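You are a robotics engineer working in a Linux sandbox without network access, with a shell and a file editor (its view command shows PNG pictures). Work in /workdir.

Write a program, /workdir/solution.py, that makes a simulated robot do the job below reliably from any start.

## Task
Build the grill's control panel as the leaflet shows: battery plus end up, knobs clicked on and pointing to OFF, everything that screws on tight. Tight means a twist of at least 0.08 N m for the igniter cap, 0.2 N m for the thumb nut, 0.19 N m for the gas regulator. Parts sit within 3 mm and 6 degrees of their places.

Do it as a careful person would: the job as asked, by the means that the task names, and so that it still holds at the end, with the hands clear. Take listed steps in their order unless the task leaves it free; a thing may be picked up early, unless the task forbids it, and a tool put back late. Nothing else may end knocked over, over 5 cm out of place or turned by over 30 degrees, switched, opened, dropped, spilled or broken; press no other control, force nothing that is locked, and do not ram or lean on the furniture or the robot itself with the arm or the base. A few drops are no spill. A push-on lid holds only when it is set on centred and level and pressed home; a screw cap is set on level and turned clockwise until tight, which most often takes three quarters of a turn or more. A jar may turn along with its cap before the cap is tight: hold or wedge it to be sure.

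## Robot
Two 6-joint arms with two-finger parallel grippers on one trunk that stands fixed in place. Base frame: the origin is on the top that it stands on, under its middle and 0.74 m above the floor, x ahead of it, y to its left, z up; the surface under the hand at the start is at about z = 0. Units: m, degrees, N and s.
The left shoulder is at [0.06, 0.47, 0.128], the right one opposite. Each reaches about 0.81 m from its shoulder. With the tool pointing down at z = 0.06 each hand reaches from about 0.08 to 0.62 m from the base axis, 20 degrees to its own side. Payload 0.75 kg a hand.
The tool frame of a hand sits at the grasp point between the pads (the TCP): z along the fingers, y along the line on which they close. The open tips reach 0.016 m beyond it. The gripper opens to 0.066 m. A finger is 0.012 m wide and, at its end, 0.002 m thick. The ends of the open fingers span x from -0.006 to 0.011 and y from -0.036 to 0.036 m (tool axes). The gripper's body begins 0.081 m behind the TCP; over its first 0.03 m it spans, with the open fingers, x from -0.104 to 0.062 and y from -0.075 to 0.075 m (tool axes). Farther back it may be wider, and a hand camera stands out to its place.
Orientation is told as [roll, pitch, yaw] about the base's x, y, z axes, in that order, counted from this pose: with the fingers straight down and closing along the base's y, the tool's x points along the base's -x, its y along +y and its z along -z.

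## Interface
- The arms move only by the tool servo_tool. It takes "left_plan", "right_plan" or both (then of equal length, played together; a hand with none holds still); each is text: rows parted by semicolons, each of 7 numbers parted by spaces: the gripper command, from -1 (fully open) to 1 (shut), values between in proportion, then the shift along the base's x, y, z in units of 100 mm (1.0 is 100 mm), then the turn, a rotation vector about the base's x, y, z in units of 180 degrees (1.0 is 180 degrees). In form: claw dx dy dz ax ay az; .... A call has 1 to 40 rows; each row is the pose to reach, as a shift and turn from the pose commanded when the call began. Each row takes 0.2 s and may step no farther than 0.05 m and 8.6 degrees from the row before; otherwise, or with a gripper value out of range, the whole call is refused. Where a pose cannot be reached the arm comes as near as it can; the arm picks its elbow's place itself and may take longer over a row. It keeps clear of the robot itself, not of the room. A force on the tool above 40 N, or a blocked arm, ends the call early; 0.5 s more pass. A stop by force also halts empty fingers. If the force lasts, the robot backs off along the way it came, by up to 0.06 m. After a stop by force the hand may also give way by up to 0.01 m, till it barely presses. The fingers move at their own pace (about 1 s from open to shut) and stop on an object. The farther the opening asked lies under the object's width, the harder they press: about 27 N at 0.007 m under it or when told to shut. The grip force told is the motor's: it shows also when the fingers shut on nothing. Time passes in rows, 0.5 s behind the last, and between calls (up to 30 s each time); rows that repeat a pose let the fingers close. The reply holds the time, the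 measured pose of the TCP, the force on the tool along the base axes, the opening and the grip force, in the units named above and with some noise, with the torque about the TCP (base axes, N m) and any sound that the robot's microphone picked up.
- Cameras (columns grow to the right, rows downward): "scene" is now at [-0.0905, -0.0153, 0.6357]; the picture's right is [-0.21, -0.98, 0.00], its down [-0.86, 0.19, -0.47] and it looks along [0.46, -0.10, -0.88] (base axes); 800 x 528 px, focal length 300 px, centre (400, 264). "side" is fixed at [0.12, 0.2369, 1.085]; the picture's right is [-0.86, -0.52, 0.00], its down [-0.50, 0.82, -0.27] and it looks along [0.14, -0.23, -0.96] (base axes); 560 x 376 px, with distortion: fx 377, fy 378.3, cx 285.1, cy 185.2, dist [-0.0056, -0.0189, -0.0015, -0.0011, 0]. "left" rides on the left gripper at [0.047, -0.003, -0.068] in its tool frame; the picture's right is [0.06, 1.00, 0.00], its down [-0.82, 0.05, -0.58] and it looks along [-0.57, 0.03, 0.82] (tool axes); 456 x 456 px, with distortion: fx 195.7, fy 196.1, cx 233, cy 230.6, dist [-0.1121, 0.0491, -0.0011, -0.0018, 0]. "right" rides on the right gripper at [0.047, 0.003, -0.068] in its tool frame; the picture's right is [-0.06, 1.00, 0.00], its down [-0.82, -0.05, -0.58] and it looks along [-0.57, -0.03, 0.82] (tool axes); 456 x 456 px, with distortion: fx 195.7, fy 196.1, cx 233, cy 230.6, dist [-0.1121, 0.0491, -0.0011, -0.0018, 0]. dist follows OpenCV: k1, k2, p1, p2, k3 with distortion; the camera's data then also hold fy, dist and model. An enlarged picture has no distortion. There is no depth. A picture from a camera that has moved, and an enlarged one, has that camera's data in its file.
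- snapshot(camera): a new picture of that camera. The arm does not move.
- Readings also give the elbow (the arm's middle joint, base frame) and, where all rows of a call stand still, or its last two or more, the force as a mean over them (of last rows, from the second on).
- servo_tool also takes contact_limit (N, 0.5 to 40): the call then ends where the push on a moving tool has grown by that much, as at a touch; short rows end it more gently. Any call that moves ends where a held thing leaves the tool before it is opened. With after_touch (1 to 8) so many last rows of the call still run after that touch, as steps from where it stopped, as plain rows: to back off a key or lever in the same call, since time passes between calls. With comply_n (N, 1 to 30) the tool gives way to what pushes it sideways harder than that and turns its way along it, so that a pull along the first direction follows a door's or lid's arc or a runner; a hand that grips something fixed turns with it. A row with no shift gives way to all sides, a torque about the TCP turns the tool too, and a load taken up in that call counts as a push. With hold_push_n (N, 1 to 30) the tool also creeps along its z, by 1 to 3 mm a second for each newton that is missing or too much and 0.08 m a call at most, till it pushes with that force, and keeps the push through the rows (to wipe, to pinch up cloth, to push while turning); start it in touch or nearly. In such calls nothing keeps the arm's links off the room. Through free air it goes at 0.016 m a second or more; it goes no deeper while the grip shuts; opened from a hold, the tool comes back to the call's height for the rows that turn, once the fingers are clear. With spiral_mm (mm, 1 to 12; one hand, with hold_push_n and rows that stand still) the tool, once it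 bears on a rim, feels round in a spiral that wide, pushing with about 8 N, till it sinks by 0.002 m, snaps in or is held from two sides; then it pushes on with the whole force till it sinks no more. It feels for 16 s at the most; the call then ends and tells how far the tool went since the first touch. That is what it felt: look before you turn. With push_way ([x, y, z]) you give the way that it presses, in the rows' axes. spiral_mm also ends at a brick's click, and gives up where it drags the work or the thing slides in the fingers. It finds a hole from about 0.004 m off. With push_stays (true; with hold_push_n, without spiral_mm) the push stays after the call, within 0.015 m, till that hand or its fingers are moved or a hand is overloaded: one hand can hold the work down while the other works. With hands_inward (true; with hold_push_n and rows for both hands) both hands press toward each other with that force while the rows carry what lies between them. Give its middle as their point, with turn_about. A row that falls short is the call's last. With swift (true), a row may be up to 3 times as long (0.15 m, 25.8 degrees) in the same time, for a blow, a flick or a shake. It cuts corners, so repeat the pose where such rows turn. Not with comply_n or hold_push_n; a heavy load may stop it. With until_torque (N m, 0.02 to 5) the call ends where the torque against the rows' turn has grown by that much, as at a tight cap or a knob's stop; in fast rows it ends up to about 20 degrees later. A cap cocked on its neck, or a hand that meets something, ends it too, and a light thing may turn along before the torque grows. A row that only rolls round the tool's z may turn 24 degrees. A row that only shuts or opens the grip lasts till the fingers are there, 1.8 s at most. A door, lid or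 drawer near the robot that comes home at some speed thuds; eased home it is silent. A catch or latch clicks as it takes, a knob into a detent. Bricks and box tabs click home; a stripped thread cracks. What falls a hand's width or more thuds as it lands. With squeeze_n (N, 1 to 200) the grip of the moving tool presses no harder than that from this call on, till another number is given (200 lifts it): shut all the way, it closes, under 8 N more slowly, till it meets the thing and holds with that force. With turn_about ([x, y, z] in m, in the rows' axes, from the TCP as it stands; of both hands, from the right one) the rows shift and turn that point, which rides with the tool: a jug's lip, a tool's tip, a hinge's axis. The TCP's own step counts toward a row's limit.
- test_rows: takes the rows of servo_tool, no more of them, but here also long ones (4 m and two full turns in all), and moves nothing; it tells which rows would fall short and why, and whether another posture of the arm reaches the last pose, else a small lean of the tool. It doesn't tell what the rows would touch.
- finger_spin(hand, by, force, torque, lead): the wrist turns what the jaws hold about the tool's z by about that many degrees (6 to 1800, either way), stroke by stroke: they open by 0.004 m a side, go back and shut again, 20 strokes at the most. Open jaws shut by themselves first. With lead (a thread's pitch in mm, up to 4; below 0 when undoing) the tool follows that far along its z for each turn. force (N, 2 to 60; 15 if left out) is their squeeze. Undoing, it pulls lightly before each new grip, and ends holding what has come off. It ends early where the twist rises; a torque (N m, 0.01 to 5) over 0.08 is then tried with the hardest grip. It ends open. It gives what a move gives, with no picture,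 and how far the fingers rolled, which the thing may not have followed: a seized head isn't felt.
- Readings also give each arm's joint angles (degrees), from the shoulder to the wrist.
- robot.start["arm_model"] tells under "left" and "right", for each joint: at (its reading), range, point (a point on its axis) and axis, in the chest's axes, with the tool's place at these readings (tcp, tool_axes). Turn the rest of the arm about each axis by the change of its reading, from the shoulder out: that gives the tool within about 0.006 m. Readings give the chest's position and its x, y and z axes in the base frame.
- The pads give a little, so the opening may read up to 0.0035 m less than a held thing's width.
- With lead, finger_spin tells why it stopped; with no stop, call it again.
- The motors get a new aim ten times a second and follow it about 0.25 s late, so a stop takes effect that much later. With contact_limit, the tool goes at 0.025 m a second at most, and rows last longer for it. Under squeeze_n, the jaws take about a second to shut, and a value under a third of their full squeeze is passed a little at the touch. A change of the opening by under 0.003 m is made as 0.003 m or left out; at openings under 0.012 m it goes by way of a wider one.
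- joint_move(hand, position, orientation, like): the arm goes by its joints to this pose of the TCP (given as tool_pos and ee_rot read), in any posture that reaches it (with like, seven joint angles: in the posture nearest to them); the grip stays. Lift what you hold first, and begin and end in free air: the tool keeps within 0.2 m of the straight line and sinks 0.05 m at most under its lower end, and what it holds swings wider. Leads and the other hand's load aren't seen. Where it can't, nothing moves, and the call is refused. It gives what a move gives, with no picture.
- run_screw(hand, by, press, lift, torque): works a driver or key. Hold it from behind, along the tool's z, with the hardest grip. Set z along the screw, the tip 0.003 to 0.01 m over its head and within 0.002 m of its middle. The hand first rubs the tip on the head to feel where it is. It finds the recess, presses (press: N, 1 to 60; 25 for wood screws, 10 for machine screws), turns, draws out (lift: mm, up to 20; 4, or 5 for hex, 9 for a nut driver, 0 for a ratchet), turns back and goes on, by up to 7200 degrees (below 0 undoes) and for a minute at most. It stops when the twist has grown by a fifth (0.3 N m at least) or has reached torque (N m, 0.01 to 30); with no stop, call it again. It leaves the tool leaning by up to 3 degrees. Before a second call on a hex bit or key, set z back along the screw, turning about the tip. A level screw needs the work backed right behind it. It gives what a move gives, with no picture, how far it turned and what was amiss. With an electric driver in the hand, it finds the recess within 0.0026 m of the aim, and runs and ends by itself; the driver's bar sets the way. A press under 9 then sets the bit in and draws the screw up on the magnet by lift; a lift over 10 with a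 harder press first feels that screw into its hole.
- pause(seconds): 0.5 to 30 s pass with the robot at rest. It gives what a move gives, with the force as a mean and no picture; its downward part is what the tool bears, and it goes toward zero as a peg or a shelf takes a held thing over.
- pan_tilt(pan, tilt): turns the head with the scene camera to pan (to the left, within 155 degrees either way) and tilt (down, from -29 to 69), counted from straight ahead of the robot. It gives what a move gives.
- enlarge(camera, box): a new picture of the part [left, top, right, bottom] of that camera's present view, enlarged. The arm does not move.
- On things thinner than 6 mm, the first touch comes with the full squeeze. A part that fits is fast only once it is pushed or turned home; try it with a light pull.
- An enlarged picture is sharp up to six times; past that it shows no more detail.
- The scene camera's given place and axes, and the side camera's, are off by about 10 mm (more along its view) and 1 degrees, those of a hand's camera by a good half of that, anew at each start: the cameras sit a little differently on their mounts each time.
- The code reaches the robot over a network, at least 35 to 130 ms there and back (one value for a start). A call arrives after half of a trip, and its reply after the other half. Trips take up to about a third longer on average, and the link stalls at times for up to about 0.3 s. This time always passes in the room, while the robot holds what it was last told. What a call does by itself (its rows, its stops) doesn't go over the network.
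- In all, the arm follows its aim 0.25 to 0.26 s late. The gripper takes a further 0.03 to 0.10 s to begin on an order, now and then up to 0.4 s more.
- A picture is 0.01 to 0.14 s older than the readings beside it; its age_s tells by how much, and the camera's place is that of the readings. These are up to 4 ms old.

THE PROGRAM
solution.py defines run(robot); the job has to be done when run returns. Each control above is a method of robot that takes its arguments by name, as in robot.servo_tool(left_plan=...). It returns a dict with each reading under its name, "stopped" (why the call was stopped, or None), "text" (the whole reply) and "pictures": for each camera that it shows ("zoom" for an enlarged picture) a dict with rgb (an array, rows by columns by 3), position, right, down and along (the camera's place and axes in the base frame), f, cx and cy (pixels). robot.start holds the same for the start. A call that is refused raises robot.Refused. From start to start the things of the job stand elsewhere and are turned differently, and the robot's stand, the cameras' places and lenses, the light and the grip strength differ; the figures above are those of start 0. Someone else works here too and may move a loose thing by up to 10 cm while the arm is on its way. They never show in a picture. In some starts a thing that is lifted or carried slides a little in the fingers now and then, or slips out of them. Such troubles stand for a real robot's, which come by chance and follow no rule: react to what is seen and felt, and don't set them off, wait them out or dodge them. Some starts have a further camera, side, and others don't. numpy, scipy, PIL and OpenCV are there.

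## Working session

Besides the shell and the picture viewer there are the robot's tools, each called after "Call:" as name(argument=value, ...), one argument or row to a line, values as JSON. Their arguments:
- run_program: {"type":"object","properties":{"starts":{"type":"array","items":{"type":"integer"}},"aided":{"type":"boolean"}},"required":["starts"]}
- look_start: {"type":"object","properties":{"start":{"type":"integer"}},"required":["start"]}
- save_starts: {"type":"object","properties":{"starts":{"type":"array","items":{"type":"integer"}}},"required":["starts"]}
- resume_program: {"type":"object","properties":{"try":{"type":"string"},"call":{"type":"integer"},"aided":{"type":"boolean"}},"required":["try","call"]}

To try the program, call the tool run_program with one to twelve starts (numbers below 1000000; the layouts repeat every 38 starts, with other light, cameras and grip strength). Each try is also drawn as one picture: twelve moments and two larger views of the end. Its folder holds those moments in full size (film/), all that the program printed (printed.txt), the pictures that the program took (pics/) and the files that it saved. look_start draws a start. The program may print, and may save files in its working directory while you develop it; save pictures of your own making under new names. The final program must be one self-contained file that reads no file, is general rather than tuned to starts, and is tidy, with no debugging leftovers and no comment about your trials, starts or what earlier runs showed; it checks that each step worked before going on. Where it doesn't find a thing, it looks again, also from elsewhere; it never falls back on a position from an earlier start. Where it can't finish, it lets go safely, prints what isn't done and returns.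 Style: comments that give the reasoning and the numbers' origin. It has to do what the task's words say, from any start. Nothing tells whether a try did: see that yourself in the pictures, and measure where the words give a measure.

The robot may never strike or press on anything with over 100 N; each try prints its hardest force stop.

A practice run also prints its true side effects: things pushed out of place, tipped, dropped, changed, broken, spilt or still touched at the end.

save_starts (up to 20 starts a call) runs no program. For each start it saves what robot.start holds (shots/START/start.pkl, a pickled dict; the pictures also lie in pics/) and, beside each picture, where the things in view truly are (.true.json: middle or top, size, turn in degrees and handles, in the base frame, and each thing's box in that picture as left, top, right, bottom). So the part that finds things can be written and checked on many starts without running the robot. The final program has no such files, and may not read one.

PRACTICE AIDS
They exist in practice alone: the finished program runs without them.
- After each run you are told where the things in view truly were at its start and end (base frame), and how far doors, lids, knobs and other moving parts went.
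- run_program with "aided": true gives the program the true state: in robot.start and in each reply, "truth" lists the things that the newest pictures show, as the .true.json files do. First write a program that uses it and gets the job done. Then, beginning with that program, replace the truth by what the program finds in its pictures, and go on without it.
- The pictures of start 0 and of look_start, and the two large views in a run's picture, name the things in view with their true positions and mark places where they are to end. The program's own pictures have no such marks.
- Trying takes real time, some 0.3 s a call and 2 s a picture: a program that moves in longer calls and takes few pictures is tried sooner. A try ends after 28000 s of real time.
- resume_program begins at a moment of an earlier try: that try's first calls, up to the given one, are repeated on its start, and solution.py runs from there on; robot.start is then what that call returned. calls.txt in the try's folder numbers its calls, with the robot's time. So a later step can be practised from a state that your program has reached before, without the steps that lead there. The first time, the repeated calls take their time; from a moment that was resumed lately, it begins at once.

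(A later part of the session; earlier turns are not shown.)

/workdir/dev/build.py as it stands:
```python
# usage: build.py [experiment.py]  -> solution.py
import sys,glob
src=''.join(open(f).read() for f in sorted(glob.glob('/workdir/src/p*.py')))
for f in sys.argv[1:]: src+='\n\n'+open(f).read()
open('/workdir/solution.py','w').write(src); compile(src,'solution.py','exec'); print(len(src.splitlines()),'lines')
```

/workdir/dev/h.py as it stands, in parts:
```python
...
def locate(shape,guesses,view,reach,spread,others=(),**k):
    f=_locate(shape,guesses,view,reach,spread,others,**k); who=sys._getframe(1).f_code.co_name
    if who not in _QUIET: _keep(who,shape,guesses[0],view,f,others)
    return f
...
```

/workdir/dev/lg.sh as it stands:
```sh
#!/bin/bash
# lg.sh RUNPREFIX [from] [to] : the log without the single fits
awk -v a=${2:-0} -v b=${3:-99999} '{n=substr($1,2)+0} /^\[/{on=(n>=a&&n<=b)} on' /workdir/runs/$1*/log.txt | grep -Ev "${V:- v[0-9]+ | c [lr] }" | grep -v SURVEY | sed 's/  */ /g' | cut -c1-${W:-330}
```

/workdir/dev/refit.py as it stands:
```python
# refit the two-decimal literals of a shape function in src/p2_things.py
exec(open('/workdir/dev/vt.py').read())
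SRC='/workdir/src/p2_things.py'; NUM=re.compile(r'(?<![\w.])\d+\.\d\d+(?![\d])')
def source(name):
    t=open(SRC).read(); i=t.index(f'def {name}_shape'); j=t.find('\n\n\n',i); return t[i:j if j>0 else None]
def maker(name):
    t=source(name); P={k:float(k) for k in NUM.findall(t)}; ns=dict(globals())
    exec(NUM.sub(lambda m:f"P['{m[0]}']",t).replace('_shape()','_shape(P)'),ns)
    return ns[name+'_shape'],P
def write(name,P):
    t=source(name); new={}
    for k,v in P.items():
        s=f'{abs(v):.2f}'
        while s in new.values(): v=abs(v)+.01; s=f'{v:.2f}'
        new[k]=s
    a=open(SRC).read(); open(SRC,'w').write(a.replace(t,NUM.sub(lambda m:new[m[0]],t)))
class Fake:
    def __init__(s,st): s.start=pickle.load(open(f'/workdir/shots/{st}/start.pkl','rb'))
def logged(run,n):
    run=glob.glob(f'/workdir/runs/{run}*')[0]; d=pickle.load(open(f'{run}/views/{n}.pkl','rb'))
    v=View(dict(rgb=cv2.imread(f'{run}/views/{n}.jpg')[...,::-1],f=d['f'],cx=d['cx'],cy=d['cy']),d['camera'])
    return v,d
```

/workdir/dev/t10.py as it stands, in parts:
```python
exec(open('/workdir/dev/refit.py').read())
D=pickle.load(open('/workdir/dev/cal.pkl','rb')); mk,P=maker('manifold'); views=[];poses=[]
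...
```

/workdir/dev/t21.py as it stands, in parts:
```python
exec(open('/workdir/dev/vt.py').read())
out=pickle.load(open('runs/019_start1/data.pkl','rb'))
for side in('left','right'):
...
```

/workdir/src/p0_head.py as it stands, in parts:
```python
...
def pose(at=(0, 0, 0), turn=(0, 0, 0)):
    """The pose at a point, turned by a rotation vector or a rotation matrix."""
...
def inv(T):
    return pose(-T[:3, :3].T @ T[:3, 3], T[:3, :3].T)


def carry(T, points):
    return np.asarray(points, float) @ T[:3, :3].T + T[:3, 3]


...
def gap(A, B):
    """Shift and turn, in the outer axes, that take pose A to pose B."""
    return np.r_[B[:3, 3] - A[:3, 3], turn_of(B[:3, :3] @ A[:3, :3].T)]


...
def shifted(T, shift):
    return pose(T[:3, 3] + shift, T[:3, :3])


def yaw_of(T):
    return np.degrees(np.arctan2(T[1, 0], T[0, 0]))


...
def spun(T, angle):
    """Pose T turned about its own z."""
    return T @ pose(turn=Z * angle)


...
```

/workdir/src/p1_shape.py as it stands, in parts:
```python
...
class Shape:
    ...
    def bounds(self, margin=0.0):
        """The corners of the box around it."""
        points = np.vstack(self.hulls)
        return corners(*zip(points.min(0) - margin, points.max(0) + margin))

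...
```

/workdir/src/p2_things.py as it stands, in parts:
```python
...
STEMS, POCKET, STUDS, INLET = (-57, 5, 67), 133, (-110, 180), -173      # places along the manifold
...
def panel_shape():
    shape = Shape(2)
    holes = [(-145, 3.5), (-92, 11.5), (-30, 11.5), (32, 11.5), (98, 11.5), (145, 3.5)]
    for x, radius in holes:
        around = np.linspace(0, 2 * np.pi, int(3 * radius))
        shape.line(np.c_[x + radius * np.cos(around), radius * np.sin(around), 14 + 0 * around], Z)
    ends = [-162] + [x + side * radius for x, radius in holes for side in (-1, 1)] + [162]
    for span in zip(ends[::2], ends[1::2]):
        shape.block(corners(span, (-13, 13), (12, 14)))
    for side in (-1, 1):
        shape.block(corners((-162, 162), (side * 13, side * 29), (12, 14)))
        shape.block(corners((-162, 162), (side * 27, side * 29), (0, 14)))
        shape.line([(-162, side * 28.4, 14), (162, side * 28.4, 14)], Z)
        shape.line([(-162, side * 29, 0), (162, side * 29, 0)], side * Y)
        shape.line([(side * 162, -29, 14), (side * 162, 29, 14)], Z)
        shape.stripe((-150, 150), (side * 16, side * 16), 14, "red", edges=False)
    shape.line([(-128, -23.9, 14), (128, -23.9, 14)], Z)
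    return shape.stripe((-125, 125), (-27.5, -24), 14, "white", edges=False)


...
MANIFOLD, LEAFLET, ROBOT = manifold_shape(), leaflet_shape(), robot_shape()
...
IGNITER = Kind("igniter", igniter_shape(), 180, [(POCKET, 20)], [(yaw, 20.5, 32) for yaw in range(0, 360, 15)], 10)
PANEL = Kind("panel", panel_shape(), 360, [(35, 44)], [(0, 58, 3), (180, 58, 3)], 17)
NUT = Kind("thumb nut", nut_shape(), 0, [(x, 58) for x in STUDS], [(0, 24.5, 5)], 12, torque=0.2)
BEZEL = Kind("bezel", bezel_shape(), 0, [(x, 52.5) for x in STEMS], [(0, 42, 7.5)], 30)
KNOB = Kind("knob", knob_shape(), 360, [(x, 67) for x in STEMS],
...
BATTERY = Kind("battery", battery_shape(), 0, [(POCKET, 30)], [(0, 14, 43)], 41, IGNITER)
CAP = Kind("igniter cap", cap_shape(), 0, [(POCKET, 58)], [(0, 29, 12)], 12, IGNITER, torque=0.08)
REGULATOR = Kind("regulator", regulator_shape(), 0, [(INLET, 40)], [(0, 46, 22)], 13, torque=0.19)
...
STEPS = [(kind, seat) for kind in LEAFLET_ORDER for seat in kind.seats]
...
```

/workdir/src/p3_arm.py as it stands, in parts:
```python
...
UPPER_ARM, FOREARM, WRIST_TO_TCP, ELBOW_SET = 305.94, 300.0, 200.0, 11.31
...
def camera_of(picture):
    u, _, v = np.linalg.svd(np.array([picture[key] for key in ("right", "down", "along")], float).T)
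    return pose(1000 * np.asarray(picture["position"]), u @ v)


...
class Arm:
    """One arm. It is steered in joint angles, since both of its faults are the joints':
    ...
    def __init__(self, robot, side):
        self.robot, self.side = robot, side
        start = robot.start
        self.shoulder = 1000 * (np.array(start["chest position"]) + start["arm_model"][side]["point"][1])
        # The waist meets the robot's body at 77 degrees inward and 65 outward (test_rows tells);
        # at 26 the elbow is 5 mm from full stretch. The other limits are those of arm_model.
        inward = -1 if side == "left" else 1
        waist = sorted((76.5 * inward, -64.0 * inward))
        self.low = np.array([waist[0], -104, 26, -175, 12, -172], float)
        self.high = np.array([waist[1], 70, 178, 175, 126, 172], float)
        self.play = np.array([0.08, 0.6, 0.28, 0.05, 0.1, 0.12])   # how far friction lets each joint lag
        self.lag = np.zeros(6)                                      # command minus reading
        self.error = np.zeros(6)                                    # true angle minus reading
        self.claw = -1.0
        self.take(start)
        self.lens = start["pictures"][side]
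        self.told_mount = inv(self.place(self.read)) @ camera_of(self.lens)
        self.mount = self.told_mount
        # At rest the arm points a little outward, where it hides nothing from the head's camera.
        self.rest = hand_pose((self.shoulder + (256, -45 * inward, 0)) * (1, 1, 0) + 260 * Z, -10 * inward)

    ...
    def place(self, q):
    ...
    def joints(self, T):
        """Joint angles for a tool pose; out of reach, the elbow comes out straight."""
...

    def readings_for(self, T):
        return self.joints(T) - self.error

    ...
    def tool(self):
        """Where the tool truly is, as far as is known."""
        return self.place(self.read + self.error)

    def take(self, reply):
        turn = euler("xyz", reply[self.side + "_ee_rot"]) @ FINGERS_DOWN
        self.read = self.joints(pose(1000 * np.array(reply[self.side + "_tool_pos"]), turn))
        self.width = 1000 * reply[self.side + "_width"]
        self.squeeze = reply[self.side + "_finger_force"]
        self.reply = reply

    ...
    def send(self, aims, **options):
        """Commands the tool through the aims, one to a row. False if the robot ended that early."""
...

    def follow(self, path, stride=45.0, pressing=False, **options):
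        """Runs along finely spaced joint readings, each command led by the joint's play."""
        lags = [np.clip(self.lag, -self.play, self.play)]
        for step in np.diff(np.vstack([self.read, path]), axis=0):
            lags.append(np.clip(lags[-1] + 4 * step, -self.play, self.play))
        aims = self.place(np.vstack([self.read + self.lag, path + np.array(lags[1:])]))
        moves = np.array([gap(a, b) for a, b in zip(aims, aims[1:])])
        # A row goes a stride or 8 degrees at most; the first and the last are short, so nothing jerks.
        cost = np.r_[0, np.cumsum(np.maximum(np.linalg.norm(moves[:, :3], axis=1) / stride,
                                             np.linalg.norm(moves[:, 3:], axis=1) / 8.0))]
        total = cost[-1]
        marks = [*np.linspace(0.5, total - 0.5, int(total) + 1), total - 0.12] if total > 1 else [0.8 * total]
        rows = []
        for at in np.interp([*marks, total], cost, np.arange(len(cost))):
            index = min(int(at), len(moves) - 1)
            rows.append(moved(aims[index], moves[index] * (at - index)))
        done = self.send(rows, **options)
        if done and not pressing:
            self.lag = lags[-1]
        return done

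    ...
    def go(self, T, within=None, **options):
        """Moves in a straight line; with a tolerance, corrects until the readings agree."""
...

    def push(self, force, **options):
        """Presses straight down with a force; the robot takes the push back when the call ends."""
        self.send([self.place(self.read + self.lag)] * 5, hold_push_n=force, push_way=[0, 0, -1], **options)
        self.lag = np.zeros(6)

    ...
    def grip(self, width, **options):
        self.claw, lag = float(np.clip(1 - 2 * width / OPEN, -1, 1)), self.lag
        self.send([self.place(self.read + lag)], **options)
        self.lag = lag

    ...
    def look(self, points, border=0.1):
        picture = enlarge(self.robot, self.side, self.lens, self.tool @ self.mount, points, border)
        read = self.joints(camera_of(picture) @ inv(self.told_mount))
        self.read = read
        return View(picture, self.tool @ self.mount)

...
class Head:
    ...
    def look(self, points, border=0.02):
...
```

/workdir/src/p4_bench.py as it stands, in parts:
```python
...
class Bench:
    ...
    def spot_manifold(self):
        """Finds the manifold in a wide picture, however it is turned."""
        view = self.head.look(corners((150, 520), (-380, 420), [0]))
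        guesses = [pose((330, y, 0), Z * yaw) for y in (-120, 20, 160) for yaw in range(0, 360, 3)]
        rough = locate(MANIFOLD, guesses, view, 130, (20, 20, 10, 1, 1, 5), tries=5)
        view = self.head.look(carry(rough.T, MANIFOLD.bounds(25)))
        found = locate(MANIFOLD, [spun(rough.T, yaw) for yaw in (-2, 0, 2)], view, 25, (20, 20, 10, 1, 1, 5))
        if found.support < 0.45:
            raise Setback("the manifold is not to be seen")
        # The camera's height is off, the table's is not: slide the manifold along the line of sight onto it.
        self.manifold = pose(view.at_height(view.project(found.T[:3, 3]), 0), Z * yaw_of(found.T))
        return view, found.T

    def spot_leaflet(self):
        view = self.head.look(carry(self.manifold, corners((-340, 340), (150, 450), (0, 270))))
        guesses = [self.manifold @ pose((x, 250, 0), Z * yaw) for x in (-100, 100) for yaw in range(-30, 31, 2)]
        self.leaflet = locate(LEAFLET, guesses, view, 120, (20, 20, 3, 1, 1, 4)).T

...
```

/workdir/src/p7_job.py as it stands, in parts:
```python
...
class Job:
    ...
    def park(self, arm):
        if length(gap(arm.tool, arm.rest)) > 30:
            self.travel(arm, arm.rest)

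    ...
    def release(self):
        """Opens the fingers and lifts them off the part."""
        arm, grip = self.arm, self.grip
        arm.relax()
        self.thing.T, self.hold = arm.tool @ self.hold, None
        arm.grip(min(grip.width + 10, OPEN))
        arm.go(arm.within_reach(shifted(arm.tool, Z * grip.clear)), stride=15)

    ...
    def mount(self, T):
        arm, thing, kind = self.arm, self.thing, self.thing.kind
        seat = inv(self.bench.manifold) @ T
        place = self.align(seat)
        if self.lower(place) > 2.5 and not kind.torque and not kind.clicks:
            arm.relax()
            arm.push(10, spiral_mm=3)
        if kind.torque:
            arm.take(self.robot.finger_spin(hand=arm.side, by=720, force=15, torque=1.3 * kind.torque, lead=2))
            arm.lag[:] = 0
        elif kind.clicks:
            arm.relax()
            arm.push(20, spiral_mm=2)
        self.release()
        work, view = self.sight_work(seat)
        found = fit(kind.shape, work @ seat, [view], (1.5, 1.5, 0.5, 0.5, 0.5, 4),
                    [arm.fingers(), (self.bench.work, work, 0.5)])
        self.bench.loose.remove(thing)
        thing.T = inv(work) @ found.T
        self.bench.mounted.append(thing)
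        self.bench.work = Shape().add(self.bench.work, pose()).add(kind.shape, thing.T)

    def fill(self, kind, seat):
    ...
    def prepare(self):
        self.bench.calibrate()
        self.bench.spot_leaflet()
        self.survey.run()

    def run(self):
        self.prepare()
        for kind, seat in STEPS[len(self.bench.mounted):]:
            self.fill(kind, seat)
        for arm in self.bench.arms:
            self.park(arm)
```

```bash
cd /workdir && cat > dev/t22.py <<'E'
exec(open('/workdir/dev/refit.py').read())
out=pickle.load(open('runs/019_start1/data.pkl','rb'))
A={s:Arm(Fake(1),s) for s in('left','right')}
o=[x for x in out if (np.abs(x[2]-x[1])[1:3]>1).all()]
def model(p,x):
    s,q0,q,b,r1,r2,F=x; d=np.sign(np.round(q-q0,1)); r=np.radians(q)
    up=np.sin(r[1]+.2); fo=np.sin(r[1]+r[2]); ha=np.sin(r[1]+r[2]+r[4])
    m1=up+p[0]*fo+p[1]*ha; m2=fo+p[2]*ha
    bias=np.array([0,-p[3]*m1,-p[4]*m2,0,-p[5]*ha,0]); play=np.array([p[6],p[7]+p[8]*m1,p[9]+p[10]*m2,p[11],p[12],p[13]])
    return q-bias-d*play
def res(p,w=1):
    return np.array([gap(A[x[0]].place(model(p,x)),A[x[0]].place(x[5]))*np.repeat((1,3),3) for x in o])
p0=np.array([.6,.2,.3,.8,.5,.1,.05,.3,.3,.2,.1,.2,.15,.15])
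r=least_squares(lambda p:np.r_[res(p).ravel(),(p-p0)*5],p0,loss='soft_l1'); print(r.x)
R=res(r.x)
for el in (123,98,70,59,48,35):
    k=[i for i,x in enumerate(o) if abs(x[2][2]-el)<3]; print(el,len(k),'mean',R[k].mean(0),'sd',R[k].std(0))
for i,x in enumerate(o):
    if x[2][2]<52: print(np.sign(np.round(x[2]-x[1],1)).astype(int),R[i],x[2]-x[5])
E
python3 dev/t22.py 2>/dev/null
```

```text
[0.52 0.31 0.43 0.94 0.5  0.26 0.04 0.26 0.4  0.22 0.1  0.14 0.14 0.16]
123 6 mean [ 0.63 -0.31  0.53 -0.25 -0.11  0.01] sd [0.39 0.87 0.73 0.36 0.21 0.29]
98 12 mean [-0.03  0.29 -0.22 -0.17  0.08 -0.12] sd [1.   0.66 0.67 0.35 0.73 0.47]
70 10 mean [-0.03 -0.7   0.46 -0.05 -0.2   0.08] sd [0.54 0.87 1.27 0.28 0.5  0.44]
59 7 mean [-0.26 -0.98 -1.15  0.07  0.34 -0.27] sd [0.75 1.06 2.74 0.31 0.83 0.48]
48 9 mean [-0.76  0.95  0.4  -0.    0.12 -0.07] sd [1.07 1.2  1.61 0.38 0.67 0.39]
35 13 mean [ 0.32  0.36  0.07 -0.09 -0.06  0.11] sd [1.02 0.94 1.34 0.38 0.5  0.6 ]
[-1  1 -1  1  1 -1] [-0.11  1.62 -0.59 -0.44 -0.04  0.42] [-0.27 -0.37 -1.04  0.29  0.31 -0.25]
[-1  1  1 -1  1  1] [-3.15  0.68 -2.42 -0.36  0.93 -0.42] [-0.15  0.2  -1.75 -0.04  0.81 -0.1 ]
[ 1 -1 -1  1 -1  0] [-1.13  1.9  -0.54 -0.3   0.46 -0.08] [-0.2  -1.8  -1.26  0.24 -0.07 -0.26]
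[-1 -1  1  0  1 -1] [-1.69 -0.36  1.62  0.2   1.3   0.2 ] [ 0.02 -1.91  0.06 -0.05 -0.55 -0.05]
[ 1  1 -1 -1  0  1] [-0.23  3.63  1.64  0.72  0.01  0.26] [-0.26 -0.41 -0.54 -0.39 -0.3  -0.06]
[0 1 1 0 0 0] [-1.03  0.04 -0.27  0.4   0.14  0.48] [ 0.04 -0.16 -0.68 -0.12  0.23  0.2 ]
[-1  1 -1  1  1  1] [ 0.11  0.7  -0.27  0.11 -0.12  0.96] [-0.1  -0.43 -0.92  0.11  0.26  0.42]
[ 1 -1 -1  1  1 -1] [-0.42  0.81  0.71 -0.79 -0.38  0.26] [-0.14 -1.74 -1.28  0.41  0.4  -0.21]
[-1  1  1  0 -1  0] [ 0.37  0.31  0.12 -0.11 -1.03  0.17] [-0.08 -0.12 -0.8   0.03  0.48  0.03]
[-1 -1  1  0  1 -1] [ 0.78  0.06 -1.02  0.43 -0.11 -0.42] [ 0.01 -2.27  0.06 -0.15  0.19 -0.28]
[ 1  1 -1 -1 -1  0] [ 2.82  1.18 -0.88  0.44 -0.49  0.66] [-0.02 -1.51  0.95 -0.29 -0.72  0.15]
[-1 -1  1  0  1  1] [ 1.98 -0.34 -0.72 -0.15 -0.4  -0.74] [-0.02 -2.69  0.9   0.04 -0.14 -0.05]
[ 0 -1 -1  1  1  0] [-0.49  0.16 -0.39 -0.52  0.56 -0.67] [-0.08 -2.09 -0.84  0.31  0.01 -0.27]
[-1  1 -1 -1  1 -1] [ 0.39  0.22  0.91  0.04 -0.13 -0.55] [-0.06 -0.51 -0.49 -0.16 -0.06 -0.37]
[ 1 -1  1 -1 -1  1] [ 0.31 -0.2   3.45  0.15 -0.96 -0.51] [ 0.08 -1.76  0.12 -0.19 -0.33  0.03]
[-1 -1 -1  0  1  0] [-0.21  1.01 -0.22 -0.43 -0.67 -0.39] [-0.2  -1.64 -1.44  0.13  0.65 -0.29]
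[-1  1 -1 -1  1  1] [ 0.51  0.72  0.43 -0.13 -0.41  0.81] [-0.13 -0.51 -0.65 -0.1   0.15  0.35]
[-1 -1  1 -1 -1 -1] [-1.14  0.18  3.12  0.07 -0.03  0.31] [-0.05 -1.74 -0.18 -0.17 -0.46 -0.07]
[ 1  1 -1  0  1  0] [-0.18  1.72  2.19  0.1  -0.16  0.28] [-0.13 -0.47 -0.38 -0.03 -0.23 -0.07]
[ 0 -1  1  0  0  1] [ 0.19  1.26 -1.45  0.18  0.67  0.87] [-0.11 -2.38  0.16 -0.05 -0.21  0.34]
[ 0  1 -1  1 -1 -1] [-0.19  0.2   0.82 -0.75  0.2  -0.34] [-0.11 -0.57 -0.49  0.39 -0.46 -0.36]
[-1 -1  1  0  0  0] [-0.23 -2.28 -1.68 -0.03  0.86 -0.72] [ 0.19 -2.32 -0.03  0.02 -0.18 -0.01]
```

```bash
cd /workdir && python3 - <<'E'
p='/workdir/src/p3_arm.py'; t=open(p).read()
def rep(a,b):
    global t
    assert a in t,a; t=t.replace(a,b)
rep('''        self.play = np.array([0.08, 0.6, 0.28, 0.05, 0.1, 0.12])   # how far friction lets each joint lag
        self.lag = np.zeros(6)                                      # command minus reading
        self.error = np.zeros(6)                                    # true angle minus reading
        self.claw = -1.0
        self.take(start)
''','''        self.error = np.zeros(6)                # true angle minus reading
        self.claw = -1.0
        self.take(start)
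        self.lag = self.slack(self.read)[0]     # command minus reading
''')
rep('''    def readings_for(self, T):''','''    @staticmethod
    def slack(q):
        """Command minus reading that the arm's weight causes at each joint, and how far friction lets
        it vary either way. Both grow with the links' lever; the factors are fitted to measured moves."""
        upper, fore, hand = (np.sin(np.radians(a)) for a in
                             (q[..., 1] + ELBOW_SET, q[..., 1] + q[..., 2], q[..., 1] + q[..., 2] + q[..., 4]))
        shoulder, elbow, none = upper + 0.52 * fore + 0.31 * hand, fore + 0.43 * hand, 0 * hand
        sag = -np.stack([none, 0.94 * shoulder, 0.5 * elbow, none, 0.26 * hand, none], -1)
        return sag, np.array([0.06, 0.22, 0.2, 0.1, 0.12, 0.14]) + np.abs(sag) * (0, 0.4, 0.2, 0, 0, 0)

    def readings_for(self, T):''')
rep('''        lags = [np.clip(self.lag, -self.play, self.play)]
        for step in np.diff(np.vstack([self.read, path]), axis=0):
            lags.append(np.clip(lags[-1] + 4 * step, -self.play, self.play))
        aims = self.place(np.vstack([self.read + self.lag, path + np.array(lags[1:])]))
''','''        sag, play = self.slack(path)
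        leads = [np.clip(self.lag - sag[0], -play[0], play[0])]
        for step, limit in zip(np.diff(np.vstack([self.read, path]), axis=0), play):
            leads.append(np.clip(leads[-1] + 4 * step, -limit, limit))
        lags = sag + leads[1:]
        aims = self.place(np.vstack([self.read + self.lag, path + lags]))
''')
rep('''        self.lag = np.zeros(6)

    def relax''','''        self.lag = self.slack(self.read)[0]

    def relax''')
rep('''        read = self.joints(camera_of(picture) @ inv(self.told_mount))
        self.read = read
''','')
rep("np.array([waist[0], -104, 26,","np.array([waist[0], -104, 30,")
rep("# at 26 the elbow is 5 mm from full stretch.","# at 30 the elbow is 8 mm from full stretch.")
open(p,'w').write(t)

p='/workdir/src/p4_bench.py'; t=open(p).read()
rep('''    def spot_leaflet(self):''','''    def check_manifold(self):
        """Looks whether the manifold still stands where it stood, and follows it if not."""
        view = self.head.look(carry(self.manifold, self.work.bounds(40)))
        found = locate(self.work, [self.manifold], view, 6, (5, 5, 1, 0.2, 0.2, 1))
        if found.support < 0.5:
            self.spot_manifold()
        elif np.abs(gap(self.manifold, found.T)[[0, 1, 5]] * (1, 1, 3)).max() > 3:
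            self.manifold = pose(found.T[:3, 3] * (1, 1, 0), Z * yaw_of(found.T))

    def spot_leaflet(self):''')
rep("rough = locate(MANIFOLD, guesses","rough = locate(self.work, guesses")
rep("found = locate(MANIFOLD, [spun(","found = locate(self.work, [spun(")
open(p,'w').write(t)

p='/workdir/src/p7_job.py'; t=open(p).read()
rep("            arm.lag[:] = 0\n","            arm.lag = arm.slack(arm.read)[0]\n")
i=t.index('    def run(self):')
t=t[:i]+'''    def recover(self):
        """Lets go, clears the view and takes stock anew."""
        arm = self.arm
        if self.hold is not None:
            self.release()
        for arm in self.bench.arms:
            self.park(arm)
        self.bench.check_manifold()
        self.survey.run()

    def run(self):
        self.prepare()
        setbacks = 0
        while len(self.bench.mounted) < len(STEPS):
            try:
                self.fill(*STEPS[len(self.bench.mounted)])
            except Setback:
                setbacks += 1
                if setbacks > 2 or self.hold is not None:
                    raise
                self.recover()
        for arm in self.bench.arms:
            self.park(arm)
'''
open(p,'w').write(t)
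p='/workdir/src/p2_things.py'; t=open(p).read()
rep("[(35, 44)], [(0, 58, 3), (180, 58, 3)], 17)","[(35, 45)], [(0, 58, 3), (180, 58, 3)], 16)")
rep("(x, 58) for x in STUDS","(x, 59) for x in STUDS"); rep("(x, 52.5) for x in STEMS","(x, 53) for x in STEMS"); rep("[(POCKET, 58)]","[(POCKET, 59)]")
t=t.replace("(12, 14)))","(11, 14)))")
open(p,'w').write(t)
E
grep STATE runs/017*/log.txt | tail -1; echo '{"resume":"/workdir/runs/017_start0/state5.pkl"}' > dev/cfg.json; python3 dev/build.py dev/h.py
```

```text
[241] STATE 5 t None
1594 lines
```

Call:
resume_program(
  try="017_start0",
  call=241,
  aided=true,
)

```text
start 0: the program crashed; ended at 340 s after 0 calls; force stops 0; side effects: none; picture: runs/020_start0/film.png
truly, at the start (base frame, m): gas manifold middle [0.334, -0.022, 0.036], turned -88.0 degrees; gas valve middle [0.107, 0.174, 0.031], turned -41.0 degrees; knob bezel middle [0.062, 0.322, 0.007], turned -112.0 degrees; gas valve middle [0.218, 0.005, 0.031], turned 135.0 degrees; knob bezel middle [0.258, -0.274, 0.007], turned 110.0 degrees; gas valve middle [0.296, 0.287, 0.031], turned -85.0 degrees; knob bezel middle [0.128, -0.364, 0.007], turned 174.0 degrees; spark igniter middle [0.379, 0.234, 0.026], turned 108.0 degrees; igniter battery middle [0.239, -0.059, 0.025], turned 58.0 degrees; front panel middle [0.515, 0.11, 0.007], turned 82.0 degrees; burner knob middle [0.451, -0.195, 0.013], turned -26.0 degrees; burner knob middle [0.473, -0.383, 0.013], turned -172.0 degrees; burner knob middle [0.311, -0.393, 0.013], turned 17.0 degrees; thumb nut middle [0.385, -0.269, 0.008], turned 143.0 degrees; thumb nut middle [0.381, -0.533, 0.008], turned 136.0 degrees; igniter cap middle [0.108, 0.005, 0.015], turned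 -161.0 degrees
truly, at the end (base frame, m): gas manifold middle [0.334, -0.022, 0.036], turned -88.0 degrees; gas valve middle [0.343, -0.089, 0.051], turned -89.0 degrees; knob bezel middle [0.062, 0.322, 0.007], turned -112.0 degrees; gas valve middle [0.341, -0.026, 0.051], turned -89.0 degrees; knob bezel middle [0.258, -0.274, 0.007], turned 110.0 degrees; gas valve middle [0.34, 0.035, 0.051], turned -89.0 degrees; knob bezel middle [0.128, -0.363, 0.007], turned 174.0 degrees; spark igniter middle [0.337, -0.154, 0.046], turned 92.0 degrees; igniter battery middle [0.239, -0.059, 0.025], turned 58.0 degrees; front panel middle [0.335, -0.056, 0.052], turned -88.0 degrees; burner knob middle [0.451, -0.195, 0.013], turned -26.0 degrees; burner knob middle [0.473, -0.383, 0.013], turned -172.0 degrees; burner knob middle [0.311, -0.393, 0.013], turned 17.0 degrees; thumb nut middle [0.385, -0.269, 0.008], turned 143.0 degrees; thumb nut middle [0.381, -0.533, 0.008], turned 136.0 degrees; igniter cap middle [0.108, 0.005, 0.015], turned -161.0 degrees
Traceback (most recent call last):
  File "solution.py", line 1591, in run
    j=_S['job']=_load(robot,_CFG['resume']) if 'arm_model' not in robot.start or _CFG.get('force') else Job(_Rob(robot,robot.start)); t0=time.process_time(); w0=time.time()
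                                                                                                        ~~~^^^^^^^^^^^^^^^^^^^^^^^^^
  File "solution.py", line 1283, in __init__
    self.bench = Bench(robot)
                 ~~~~~^^^^^^^
  File "solution.py", line 908, in __init__
    self.arms = [Arm(robot, side) for side in ("left", "right")]
                 ~~~^^^^^^^^^^^^^
  File "solution.py", line 682, in __init__
    self.lens = start["pictures"][side]
                ~~~~~~~~~~~~~~~~~^^^^^^
KeyError: 'left'
```

```bash
cd /workdir && sed -i "s/if 'arm_model' not in robot.start or _CFG.get('force')/if robot.start.get('time_s')!=0/" dev/h.py && python3 dev/build.py dev/h.py
```

```text
1594 lines
```

Call:
resume_program(
  try="017_start0",
  call=241,
  aided=true,
)

```text
start 0: the program ran to its end; ended at 709 s after 169 calls; force stops 0; side effects: none; picture: runs/021_start0/film.png
truly, at the start (base frame, m): gas manifold middle [0.334, -0.022, 0.036], turned -88.0 degrees; gas valve middle [0.107, 0.174, 0.031], turned -41.0 degrees; knob bezel middle [0.062, 0.322, 0.007], turned -112.0 degrees; gas valve middle [0.218, 0.005, 0.031], turned 135.0 degrees; knob bezel middle [0.258, -0.274, 0.007], turned 110.0 degrees; gas valve middle [0.296, 0.287, 0.031], turned -85.0 degrees; knob bezel middle [0.128, -0.364, 0.007], turned 174.0 degrees; spark igniter middle [0.379, 0.234, 0.026], turned 108.0 degrees; igniter battery middle [0.239, -0.059, 0.025], turned 58.0 degrees; front panel middle [0.515, 0.11, 0.007], turned 82.0 degrees; burner knob middle [0.451, -0.195, 0.013], turned -26.0 degrees; burner knob middle [0.473, -0.383, 0.013], turned -172.0 degrees; burner knob middle [0.311, -0.393, 0.013], turned 17.0 degrees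; thumb nut middle [0.385, -0.269, 0.008], turned 143.0 degrees; thumb nut middle [0.381, -0.533, 0.008], turned 136.0 degrees; igniter cap middle [0.108, 0.005, 0.015], turned -161.0 degrees
truly, at the end (base frame, m): gas manifold middle [0.337, -0.024, 0.036], turned -88.0 degrees; gas valve middle [0.346, -0.09, 0.051], turned -88.0 degrees; knob bezel middle [0.062, 0.322, 0.007], turned -112.0 degrees; gas valve middle [0.343, -0.028, 0.051], turned -88.0 degrees; knob bezel middle [0.335, 0.034, 0.06], turned -39.0 degrees; gas valve middle [0.342, 0.033, 0.051], turned -88.0 degrees; knob bezel middle [0.128, -0.363, 0.007], turned 174.0 degrees; spark igniter middle [0.341, -0.156, 0.046], turned 92.0 degrees; igniter battery middle [0.239, -0.059, 0.025], turned 58.0 degrees; front panel middle [0.338, -0.058, 0.052], turned -87.0 degrees; burner knob middle [0.451, -0.195, 0.013], turned -26.0 degrees; burner knob middle [0.473, -0.383, 0.013], turned -172.0 degrees; burner knob middle [0.311, -0.393, 0.013], turned 17.0 degrees; thumb nut middle [0.344, -0.204, 0.071], turned -63.0 degrees; thumb nut middle [0.332, 0.086, 0.071], turned -46.0 degrees; igniter cap middle [0.108, 0.005, 0.015], turned -161.0 degrees
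! 264 the thumb nut is not where it was
! 385 the right arm fell short: out of reach
! 410 the right arm fell short: out of reach
<run_path>.Setback: the right arm fell short: out of reach
mounted 8 cpu 39 wall 255
```

```bash
cd /workdir && W=400 bash dev/lg.sh 021 | grep -v "^ *File\|^ [a-z~]"; V=XXX W=150 bash dev/lg.sh 021 | grep "v[0-9]" | awk '{print $1,$2,$3,$5,$6,$8,$9,$10,$11,$12,$13,$14}' | paste - - 
```

```text
[241] PICK thumb nut right tilt 5 w 24.5 [ 374.1 -532.7] q [-11.5 10. 120. 0.3 54.9 3.4]
[252] picked w 23.9 F 27.1 hold-nominal [-0.4 -0. -1. -0.3 0. 0.2]
[252] SETDOWN [240. 20.]
[260] set [ 1.3 0.3 2.1 -0. 0.1 0.2]
[260] PICK thumb nut left tilt 0 w 24.5 [241.3 20.3] q [-67.9 32.7 81.9 -0.1 65.4 -68. ]
[264] SETBACK the thumb nut is not where it was
[288] PICK thumb nut left tilt 10 w 24.5 [151.7 29.2] q [-73.2 27. 92.8 -11.4 61. -82.6]
[298] picked w 23.5 F 26.9 hold-nominal [ 1.6 0. -1.4 -0.3 0.2 -0.2]
[298] SETDOWN [540. 420.]
[306] set [ 1.4 1.1 2.6 0.1 -0.7 0. ]
[306] PICK thumb nut left tilt 0 w 24.5 [541.4 421.1] q [ -6. 31.9 83.3 0.2 64.2 128.9]
[318] picked w 23.2 F 27.0 hold-nominal [-0.2 -0.1 0.7 -0.2 0.1 -0.1]
[318] ALIGN [-110. 0. 59.] q [ -55. 24.7 83.8 0.2 71.4 -116.3]
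[325] aligned [-0.4 0.4 14.8 0.3 -0.1 0. ] hold-nominal [-0.3 -0.1 0.6 -0.2 0.1 -0.1] TRUE [-111. 0.9 80. ] foot 72 yaw -76 tilt 1
[327] lowered 4.83 [-0.4 -1.3 4.8 -0.5 -0.1 -0. ] F [-2.9 3.3 15.9]
[328] ! finger_spin {'hand': 'left', 'by': 720, 'force': 15, 'torque': 0.26, 'lead': 2} None {'fingers rolled': 610.0, 'strokes': 9}
[332] MOUNTED thumb nut [-0.8 -2.7 0.3 -0. 0. -0. ] TRUE [-110. 1.8 71. ] foot 63 yaw 41 tilt 0
[332] STATE 6 t None
[332] PICK thumb nut right tilt 0 w 24.5 [ 379.3 -268.8] q [ 32.4 15.4 111.5 -0.2 53. -57.5]
[343] picked w 23.7 F 26.9 hold-nominal [-0.5 0. -1. 0.2 0.2 -0.4]
[343] ALIGN [180. 0. 59.] q [ 44.6 10.7 105.6 -0.3 63.8 133.8]
[350] aligned [ 0.4 -0.2 14.9 -0. -0. -0. ] hold-nominal [-0.6 0. -1. 0.2 0.2 -0.4] TRUE [181.1 -1.3 79. ] foot 71 yaw 52 tilt 1
[352] lowered 2.3 [ 1. 2. 2.3 0.5 -0.6 0.2] F [-2.4 -1.9 16.9]
[353] ! finger_spin {'hand': 'right', 'by': 720, 'force': 15, 'torque': 0.26, 'lead': 2} None {'fingers rolled': 381.0, 'strokes': 4}
[357] MOUNTED thumb nut [ 1.2 -0.7 0.1 -0. 0. -0. ] TRUE [180. -0.1 75. ] foot 67 yaw 27 tilt 1
[357] STATE 7 t None
[357] PICK bezel right tilt 10 w 42 [ 251.5 -273.4] q [ 38.2 1.4 131.7 11.7 51.1 60.6]
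[367] picked w 41.2 F 26.5 hold-nominal [-0.1 -0. -1.5 -0.2 -0.5 -0. ]
[367] ALIGN [-57. 0. 53.] q [ 65.7 44.9 50.2 -9.5 80.3 -114.4]
[373] aligned [-0. -0.5 29. -0.2 0.1 -0.3] hold-nominal [ 0.1 0.1 -1.9 0.1 -0.5 0.1] TRUE [-57.1 -1. 87. ] foot 80 yaw 49 tilt 1
[377] lowered 1.46 [ 0.9 -0.1 1.5 0.1 -0.4 0.3] F [-1.7 -4.2 9.2]
[381] MOUNTED bezel [-0.5 0.5 0.8 -0.2 0. 0. ] TRUE [-58. 0. 60.] foot 53 yaw 49 tilt 0
[381] STATE 8 t None
[381] PICK bezel right tilt 10 w 42 [ 121.6 -361.8] q [ 56.9 -21.1 155. 2.3 56.1 10.5]
[385] ! servo_tool {} None {'right hand out of reach, approached as far as the arm can': "row 1 (row 1: the arm would meet the robot's body; short by 0.005 m and 0.0 degrees)"}
[385] SETBACK the right arm fell short: out of reach
[406] PICK bezel right tilt 10 w 42 [ 121.6 -361.8] q [ 56.9 -21.1 155. 2.3 56.1 10.5]
[410] ! servo_tool {} None {'right hand out of reach, approached as far as the arm can': "row 2 (row 2: the arm would meet the robot's body; short by 0.005 m and 0.0 degrees)"}
[410] SETBACK the right arm fell short: out of reach
[410] Traceback (most recent call last):
<run_path>.Setback: the right arm fell short: out of reach

[245] v1 sight 0.93 149 [ 1.2 0.4 1.9 0.1 0.1 -0.	[248] v2 sight 0.72 149 [-0.5 0. 0.5 0. 0. -0. ]
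[252] v3 sight_held 0.81 119 [ 0.1 -0. 0.1 -0. 0. -0.	[254] v4 sight_held 0.78 119 [-0.1 0. -0. -0. -0. -0. ]
[260] v5 sight 0.83 150 [-0.2 -0. 0.5 -0.1 0.1 0. ]	[264] v6 sight 0.08 154 [20.8 -8.2 0. 0. 0. -0. ]
[266] v7 check_manifold 0.92 2585 [-0.3 -0.7 0.4 -0. 0.1 0.1] 	[291] v8 sight 0.88 150 [ 0.7 1.4 0.9 -0.1 0.2 0.
[294] v9 sight 0.73 150 [-0.2 -0.2 0.2 0.1 0. -0. ]	[298] v10 sight_held 0.71 116 [-0.4 0. -0.2 0. 0. 0. ]
[300] v11 sight_held 0.73 116 [ 0.1 0. -0.1 0. -0.1 0.	[306] v12 sight 0.62 149 [-0.1 0.6 0.6 0. -0.1 -0. ]
[309] v13 sight 0.81 153 [ 0.1 -0.7 0. 0.1 0. 0.1]	[312] v14 sight 0.66 153 [ 0.2 0.4 0.4 0.1 -0.1 0.1]
[318] v15 sight_held 0.67 108 [-0.1 -0.1 -0.2 -0.1 -0.1 0. ]	[320] v16 sight_held 0.67 107 [-0.1 0. 0.2 0. 0. -0. ]
[321] v17 sight_work 0.7 712 [-0.2 -0.3 1.5 -0.2 0.2 -0. ]	[323] v18 sight_held 0.72 108 [ 0. -0. -0.3 -0.1 0. 0.
[332] v19 sight_work 0.85 882 [-1.1 -0.7 0.1 -0.1 0.2 0.1] 	[332] v20 mount 0.7 154 [-2.7 0.7 0.3 0. 0. -0. ]
[336] v21 sight 0.9 151 [ 0. -0.7 2.7 0. -0. 0.	[339] v22 sight 0.74 152 [-0.1 -0.4 -0.3 -0. 0.1 -0. ]
[343] v23 sight_held 0.77 117 [-0.3 0. -0.2 -0. -0. 0. ]	[345] v24 sight_held 0.81 116 [ 0. 0. -0.1 0.1 -0. -0.
[346] v25 sight_work 0.75 521 [-0.8 -1.4 1. 0.2 -0.5 0.1] 	[348] v26 sight_held 0.75 116 [-0. -0. 0.1 -0. 0. 0. ]
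[357] v27 sight_work 0.82 439 [-3.5 -2.9 3.5 -0.4 -0.1 -0.1] 	[357] v28 mount 0.63 136 [-0.7 -1.2 0.1 0. 0. -0. ]
[360] v29 sight 1.0 208 [ 0.8 -1.7 0.1 -0. -0. 0.	[363] v30 sight 0.93 207 [ 0.2 -0.1 -0.2 -0. -0.2 0.
[367] v31 sight_held 0.96 174 [ 0.2 -0. -0.1 -0. -0.1 -0.	[369] v32 sight_held 0.94 175 [ 0.2 0.1 -0.5 0.4 -0.1 0.1]
[370] v33 sight_work 0.68 1179 [ 2. -2.1 -0.8 0.3 -0.1 0.9]	[372] v34 sight_held 0.89 175 [ 0. 0. -0. -0. 0.1 -0.
[381] v35 sight_work 0.86 650 [ 1.3 -2.4 -0.5 0.3 0.3 0.7]	[381] v36 mount 0.97 190 [0.4 0.6 0.8 0. 0.2 0. ]
[384] v37 sight 0.98 187 [ 0.7 -2.7 -0.6 0. 0.1 -0.	[387] v38 check_manifold 0.86 2892 [ 2.3 -2.6 0.1 -0.1 0. 0.7]
[409] v39 sight 0.98 187 [ 0.3 -2.6 -0.7 -0. 0.1 -0.	
```

```bash
cd /workdir && sed -n '1,3p;84,88p' runs/021_start0/calls.txt; cat > dev/e_nut.py <<'E'
import pickle
def run(robot):
    np.set_printoptions(precision=1,suppress=True,linewidth=200)
    S=pickle.load(open('/workdir/runs/021_start0/state6.pkl','rb'))
    class R:
        start=S['start']
        def __getattr__(s,n): return getattr(robot,n)
    a=Arm(R(),'left'); a.__dict__.update(S['arms'][0]); a.take(robot.start); a.claw=1.0; sag,play=a.slack(a.read); a.lag=sag+play*(0,1,1,0,-1,0)
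    def show(tag):
        t=[t for t in a.reply['truth'] if t['name']=='thumb nut' and t['centre'][1]>0][0]; m=[t for t in a.reply['truth'] if t['name']=='gas manifold']
        print(tag,a.tool[:3,3],'w',round(a.width,1),np.array(a.reply['left_ft_force']),a.reply['left_torque'],t['centre'],t['foot_top_z'],t['yaw'],t['tilt'],m and m[0]['centre'][:2],{k:v for k,v in t.items() if k not in('name','centre','size','yaw','tilt','foot_top_z','box')})
    show('0'); T=a.tool
    for k in range(1,5):
        a.go(shifted(T,-Z*3*k),pressing=True); show(f'down {3*k}')
    for k in range(6):
        a.take(robot.finger_spin(hand='left',by=180,force=15,torque=0.26,lead=2)); show('spin')
        print([l for l in a.reply['text'].splitlines() if not l.startswith(('left_','right_','chest','head','time_s','truth'))])
        if k==0: print(list(a.reply))
E
python3 dev/build.py dev/e_nut.py
```

```text
1 3.4 s servo_tool
2 4.6 s servo_tool
3 4.7 s enlarge
84 101.4 s servo_tool
85 103.0 s servo_tool
86 104.7 s servo_tool
87 105.7 s servo_tool
88 107.1 s servo_tool
1516 lines
```

Call:
resume_program(
  try="021_start0",
  call=325,
  aided=true,
)

```text
start 0: the program ran to its end; ended at 606 s after 10 calls; force stops 0; side effects: none; picture: runs/022_start0/film.png
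truly, at the start (base frame, m): gas manifold middle [0.334, -0.022, 0.036], turned -88.0 degrees; gas valve middle [0.107, 0.174, 0.031], turned -41.0 degrees; knob bezel middle [0.062, 0.322, 0.007], turned -112.0 degrees; gas valve middle [0.218, 0.005, 0.031], turned 135.0 degrees; knob bezel middle [0.258, -0.274, 0.007], turned 110.0 degrees; gas valve middle [0.296, 0.287, 0.031], turned -85.0 degrees; knob bezel middle [0.128, -0.364, 0.007], turned 174.0 degrees; spark igniter middle [0.379, 0.234, 0.026], turned 108.0 degrees; igniter battery middle [0.239, -0.059, 0.025], turned 58.0 degrees; front panel middle [0.515, 0.11, 0.007], turned 82.0 degrees; burner knob middle [0.451, -0.195, 0.013], turned -26.0 degrees; burner knob middle [0.473, -0.383, 0.013], turned -172.0 degrees; burner knob middle [0.311, -0.393, 0.013], turned 17.0 degrees; thumb nut middle [0.385, -0.269, 0.008], turned 143.0 degrees; thumb nut middle [0.381, -0.533, 0.008], turned 136.0 degrees; igniter cap middle [0.108, 0.005, 0.015], turned -161.0 degrees
truly, at the end (base frame, m): gas manifold middle [0.334, -0.022, 0.036], turned -88.0 degrees; gas valve middle [0.343, -0.089, 0.051], turned -89.0 degrees; knob bezel middle [0.062, 0.322, 0.007], turned -112.0 degrees; gas valve middle [0.341, -0.026, 0.051], turned -89.0 degrees; knob bezel middle [0.258, -0.274, 0.007], turned 110.0 degrees; gas valve middle [0.34, 0.035, 0.051], turned -89.0 degrees; knob bezel middle [0.128, -0.363, 0.007], turned 174.0 degrees; spark igniter middle [0.337, -0.154, 0.046], turned 92.0 degrees; igniter battery middle [0.239, -0.059, 0.025], turned 58.0 degrees; front panel middle [0.335, -0.056, 0.052], turned -88.0 degrees; burner knob middle [0.451, -0.195, 0.013], turned -26.0 degrees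; burner knob middle [0.473, -0.383, 0.013], turned -172.0 degrees; burner knob middle [0.311, -0.393, 0.013], turned 17.0 degrees; thumb nut middle [0.385, -0.269, 0.008], turned 143.0 degrees; thumb nut middle [0.331, 0.088, 0.069], turned -166.0 degrees; igniter cap middle [0.108, 0.005, 0.015], turned -161.0 degrees
0 [326.6  89.9  96.6] w 23.2 [ 0.4 -0.7  2.5] [0.12, 0.13, 0.01] [0.331, 0.089, 0.08] [0.072, 0.088] -164.0 1 [0.334, -0.022] {}
down 3 [327.4  89.   94.4] w 23.2 [ 0.9 -0.6  3.1] [0.09, 0.15, -0.03] [0.332, 0.088, 0.078] [0.07, 0.086] -164.0 1 [0.334, -0.022] {}
down 6 [327.2  88.9  91.2] w 23.2 [0.4 0.1 1.9] [0.12, 0.14, 0.02] [0.332, 0.088, 0.075] [0.067, 0.083] -164.0 1 [0.334, -0.022] {}
down 9 [327.   89.   89.3] w 23.2 [ 0.  -0.1  7.9] [0.14, 0.19, 0.01] [0.331, 0.088, 0.072] [0.065, 0.08] -164.0 0 [0.334, -0.022] {}
down 12 [327.1  89.   89.2] w 23.2 [ 0.3  0.2 13.2] [0.26, 0.22, 0.0] [0.331, 0.088, 0.072] [0.065, 0.08] -164.0 0 [0.334, -0.022] {}
spin [326.5  89.2  82.9] w 37.5 [-0.5  0.3  2.1] [-0.03, 0.0, 0.04] [0.331, 0.088, 0.072] [0.064, 0.079] 18.0 0 [0.334, -0.022] {}
['fingers rolled: 180.0', 'strokes: 2']
['stopped', 'text', 'time_s', 'left_tool_pos', 'left_ee_rot', 'left_ft_force', 'left_mean force', 'left_torque', 'left_width', 'left_finger_force', 'left_joint angles', 'left_elbow', 'right_tool_pos', 'right_ee_rot', 'right_ft_force', 'right_mean force', 'right_torque', 'right_width', 'right_finger_force', 'right_joint angles', 'right_elbow', 'chest position', 'chest axes', 'head pan, tilt', 'fingers rolled', 'strokes', 'truth', 'pictures']
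spin [326.6  88.9  83.4] w 36.6 [-3.3  4.  -0.4] [-0.1, -0.16, 0.0] [0.331, 0.088, 0.072] [0.064, 0.079] -160.0 0 [0.334, -0.022] {}
['fingers rolled: 180.0', 'strokes: 4']
spin [328.3  88.3  82.4] w 57.0 [-1.5  0.6  0.3] [0.02, 0.06, 0.04] [0.331, 0.088, 0.071] [0.064, 0.079] 20.0 0 [0.334, -0.022] {}
['fingers rolled: 180.0', 'strokes: 2']
spin [327.1  88.6  81.9] w 37.0 [-3.8  2.4 -1.1] [-0.06, -0.14, 0.03] [0.331, 0.088, 0.07] [0.063, 0.078] -162.0 0 [0.334, -0.022] {}
['fingers rolled: 180.0', 'strokes: 3']
spin [327.1  88.6  79.4] w 58.2 [-1.6  0.7 -0.6] [-0.07, -0.17, -0.03] [0.331, 0.088, 0.07] [0.062, 0.077] 17.0 0 [0.334, -0.022] {}
['fingers rolled: 180.0', 'strokes: 3']
spin [327.6  90.4  76.2] w 65.8 [-0.9  0.  -0.3] [-0.01, -0.06, -0.03] [0.331, 0.088, 0.069] [0.062, 0.077] -166.0 0 [0.334, -0.022] {}
['fingers rolled: 180.0', 'strokes: 3']
```

```bash
cd /workdir && python3 - <<'E'
p='/workdir/src/p3_arm.py'; t=open(p).read()
def rep(a,b):
    global t
    assert a in t,a; t=t.replace(a,b)
rep("def follow(self, path, stride=45.0, pressing=False, **options):","def follow(self, path, stride=45.0, turn=8.0, pressing=False, **options):")
rep("axis=1) / 8.0))]","axis=1) / turn))]")
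rep("# A row goes a stride or 8 degrees at most;","# A row goes a stride or a turn at most;")
rep('''    def push(self, force''','''    def roll(self, to, turn=22.0, **options):
        """Rolls the hand about its own axis to a reading of the last joint. False if it stopped before."""
        command = self.read + self.lag
        rolls = np.linspace(command[5], to, int(abs(to - command[5]) / turn) + 2)[1:]
        return self.send([self.place(np.r_[command[:5], roll]) for roll in rolls], **options)

    def push(self, force''')
open(p,'w').write(t)
t=open('/workdir/dev/e_nut.py').read()
t=t[:t.index("    for k in range(1,5)")]+'''    a.go(shifted(T,-Z*9),pressing=True,stride=4); show('down'); here=a.tool; gone=0
    for k in range(9):
        r0=a.read[5]; ok=a.roll(168,until_torque=0.1,squeeze_n=12); gone+=a.read[5]-r0; show(f'turn {gone:.0f} t {a.reply["time_s"]}')
        if not ok: print(a.reply['stopped'],a.read[5]); break
        a.grip(33); a.roll(-168); 
        T=a.tool; T[:3,3]=here[:3,3]-Z*(gone/360); a.go(T); a.grip(0); show('regrip')
    if a.read[5]>100: a.grip(33); a.roll(0)
    a.grip(0,squeeze_n=200); show('hard')
    for k in range(14):
        ok=a.roll(a.read[5]+a.lag[5]+3,turn=1.5); show(f'tight {a.read[5]:.1f} lag {a.lag[5]:.1f}')
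        if abs(a.reply['left_torque'][2])>.4: break
    a.grip(33); show('open')
'''
t=t.replace("a.reply['left_torque'],t['centre']","a.reply['left_torque'][2],t['centre']").replace(",{k:v for k,v in t.items() if k not in('name','centre','size','yaw','tilt','foot_top_z','box')})",",m and m[0]['yaw'],a.reply.get('sound',''))").replace("t['centre'],t['foot_top_z']","t['centre'][:2],t['foot_top_z'][0]")
open('/workdir/dev/e_nut.py','w').write(t)
E
python3 dev/build.py dev/e_nut.py
```

```text
1528 lines
```

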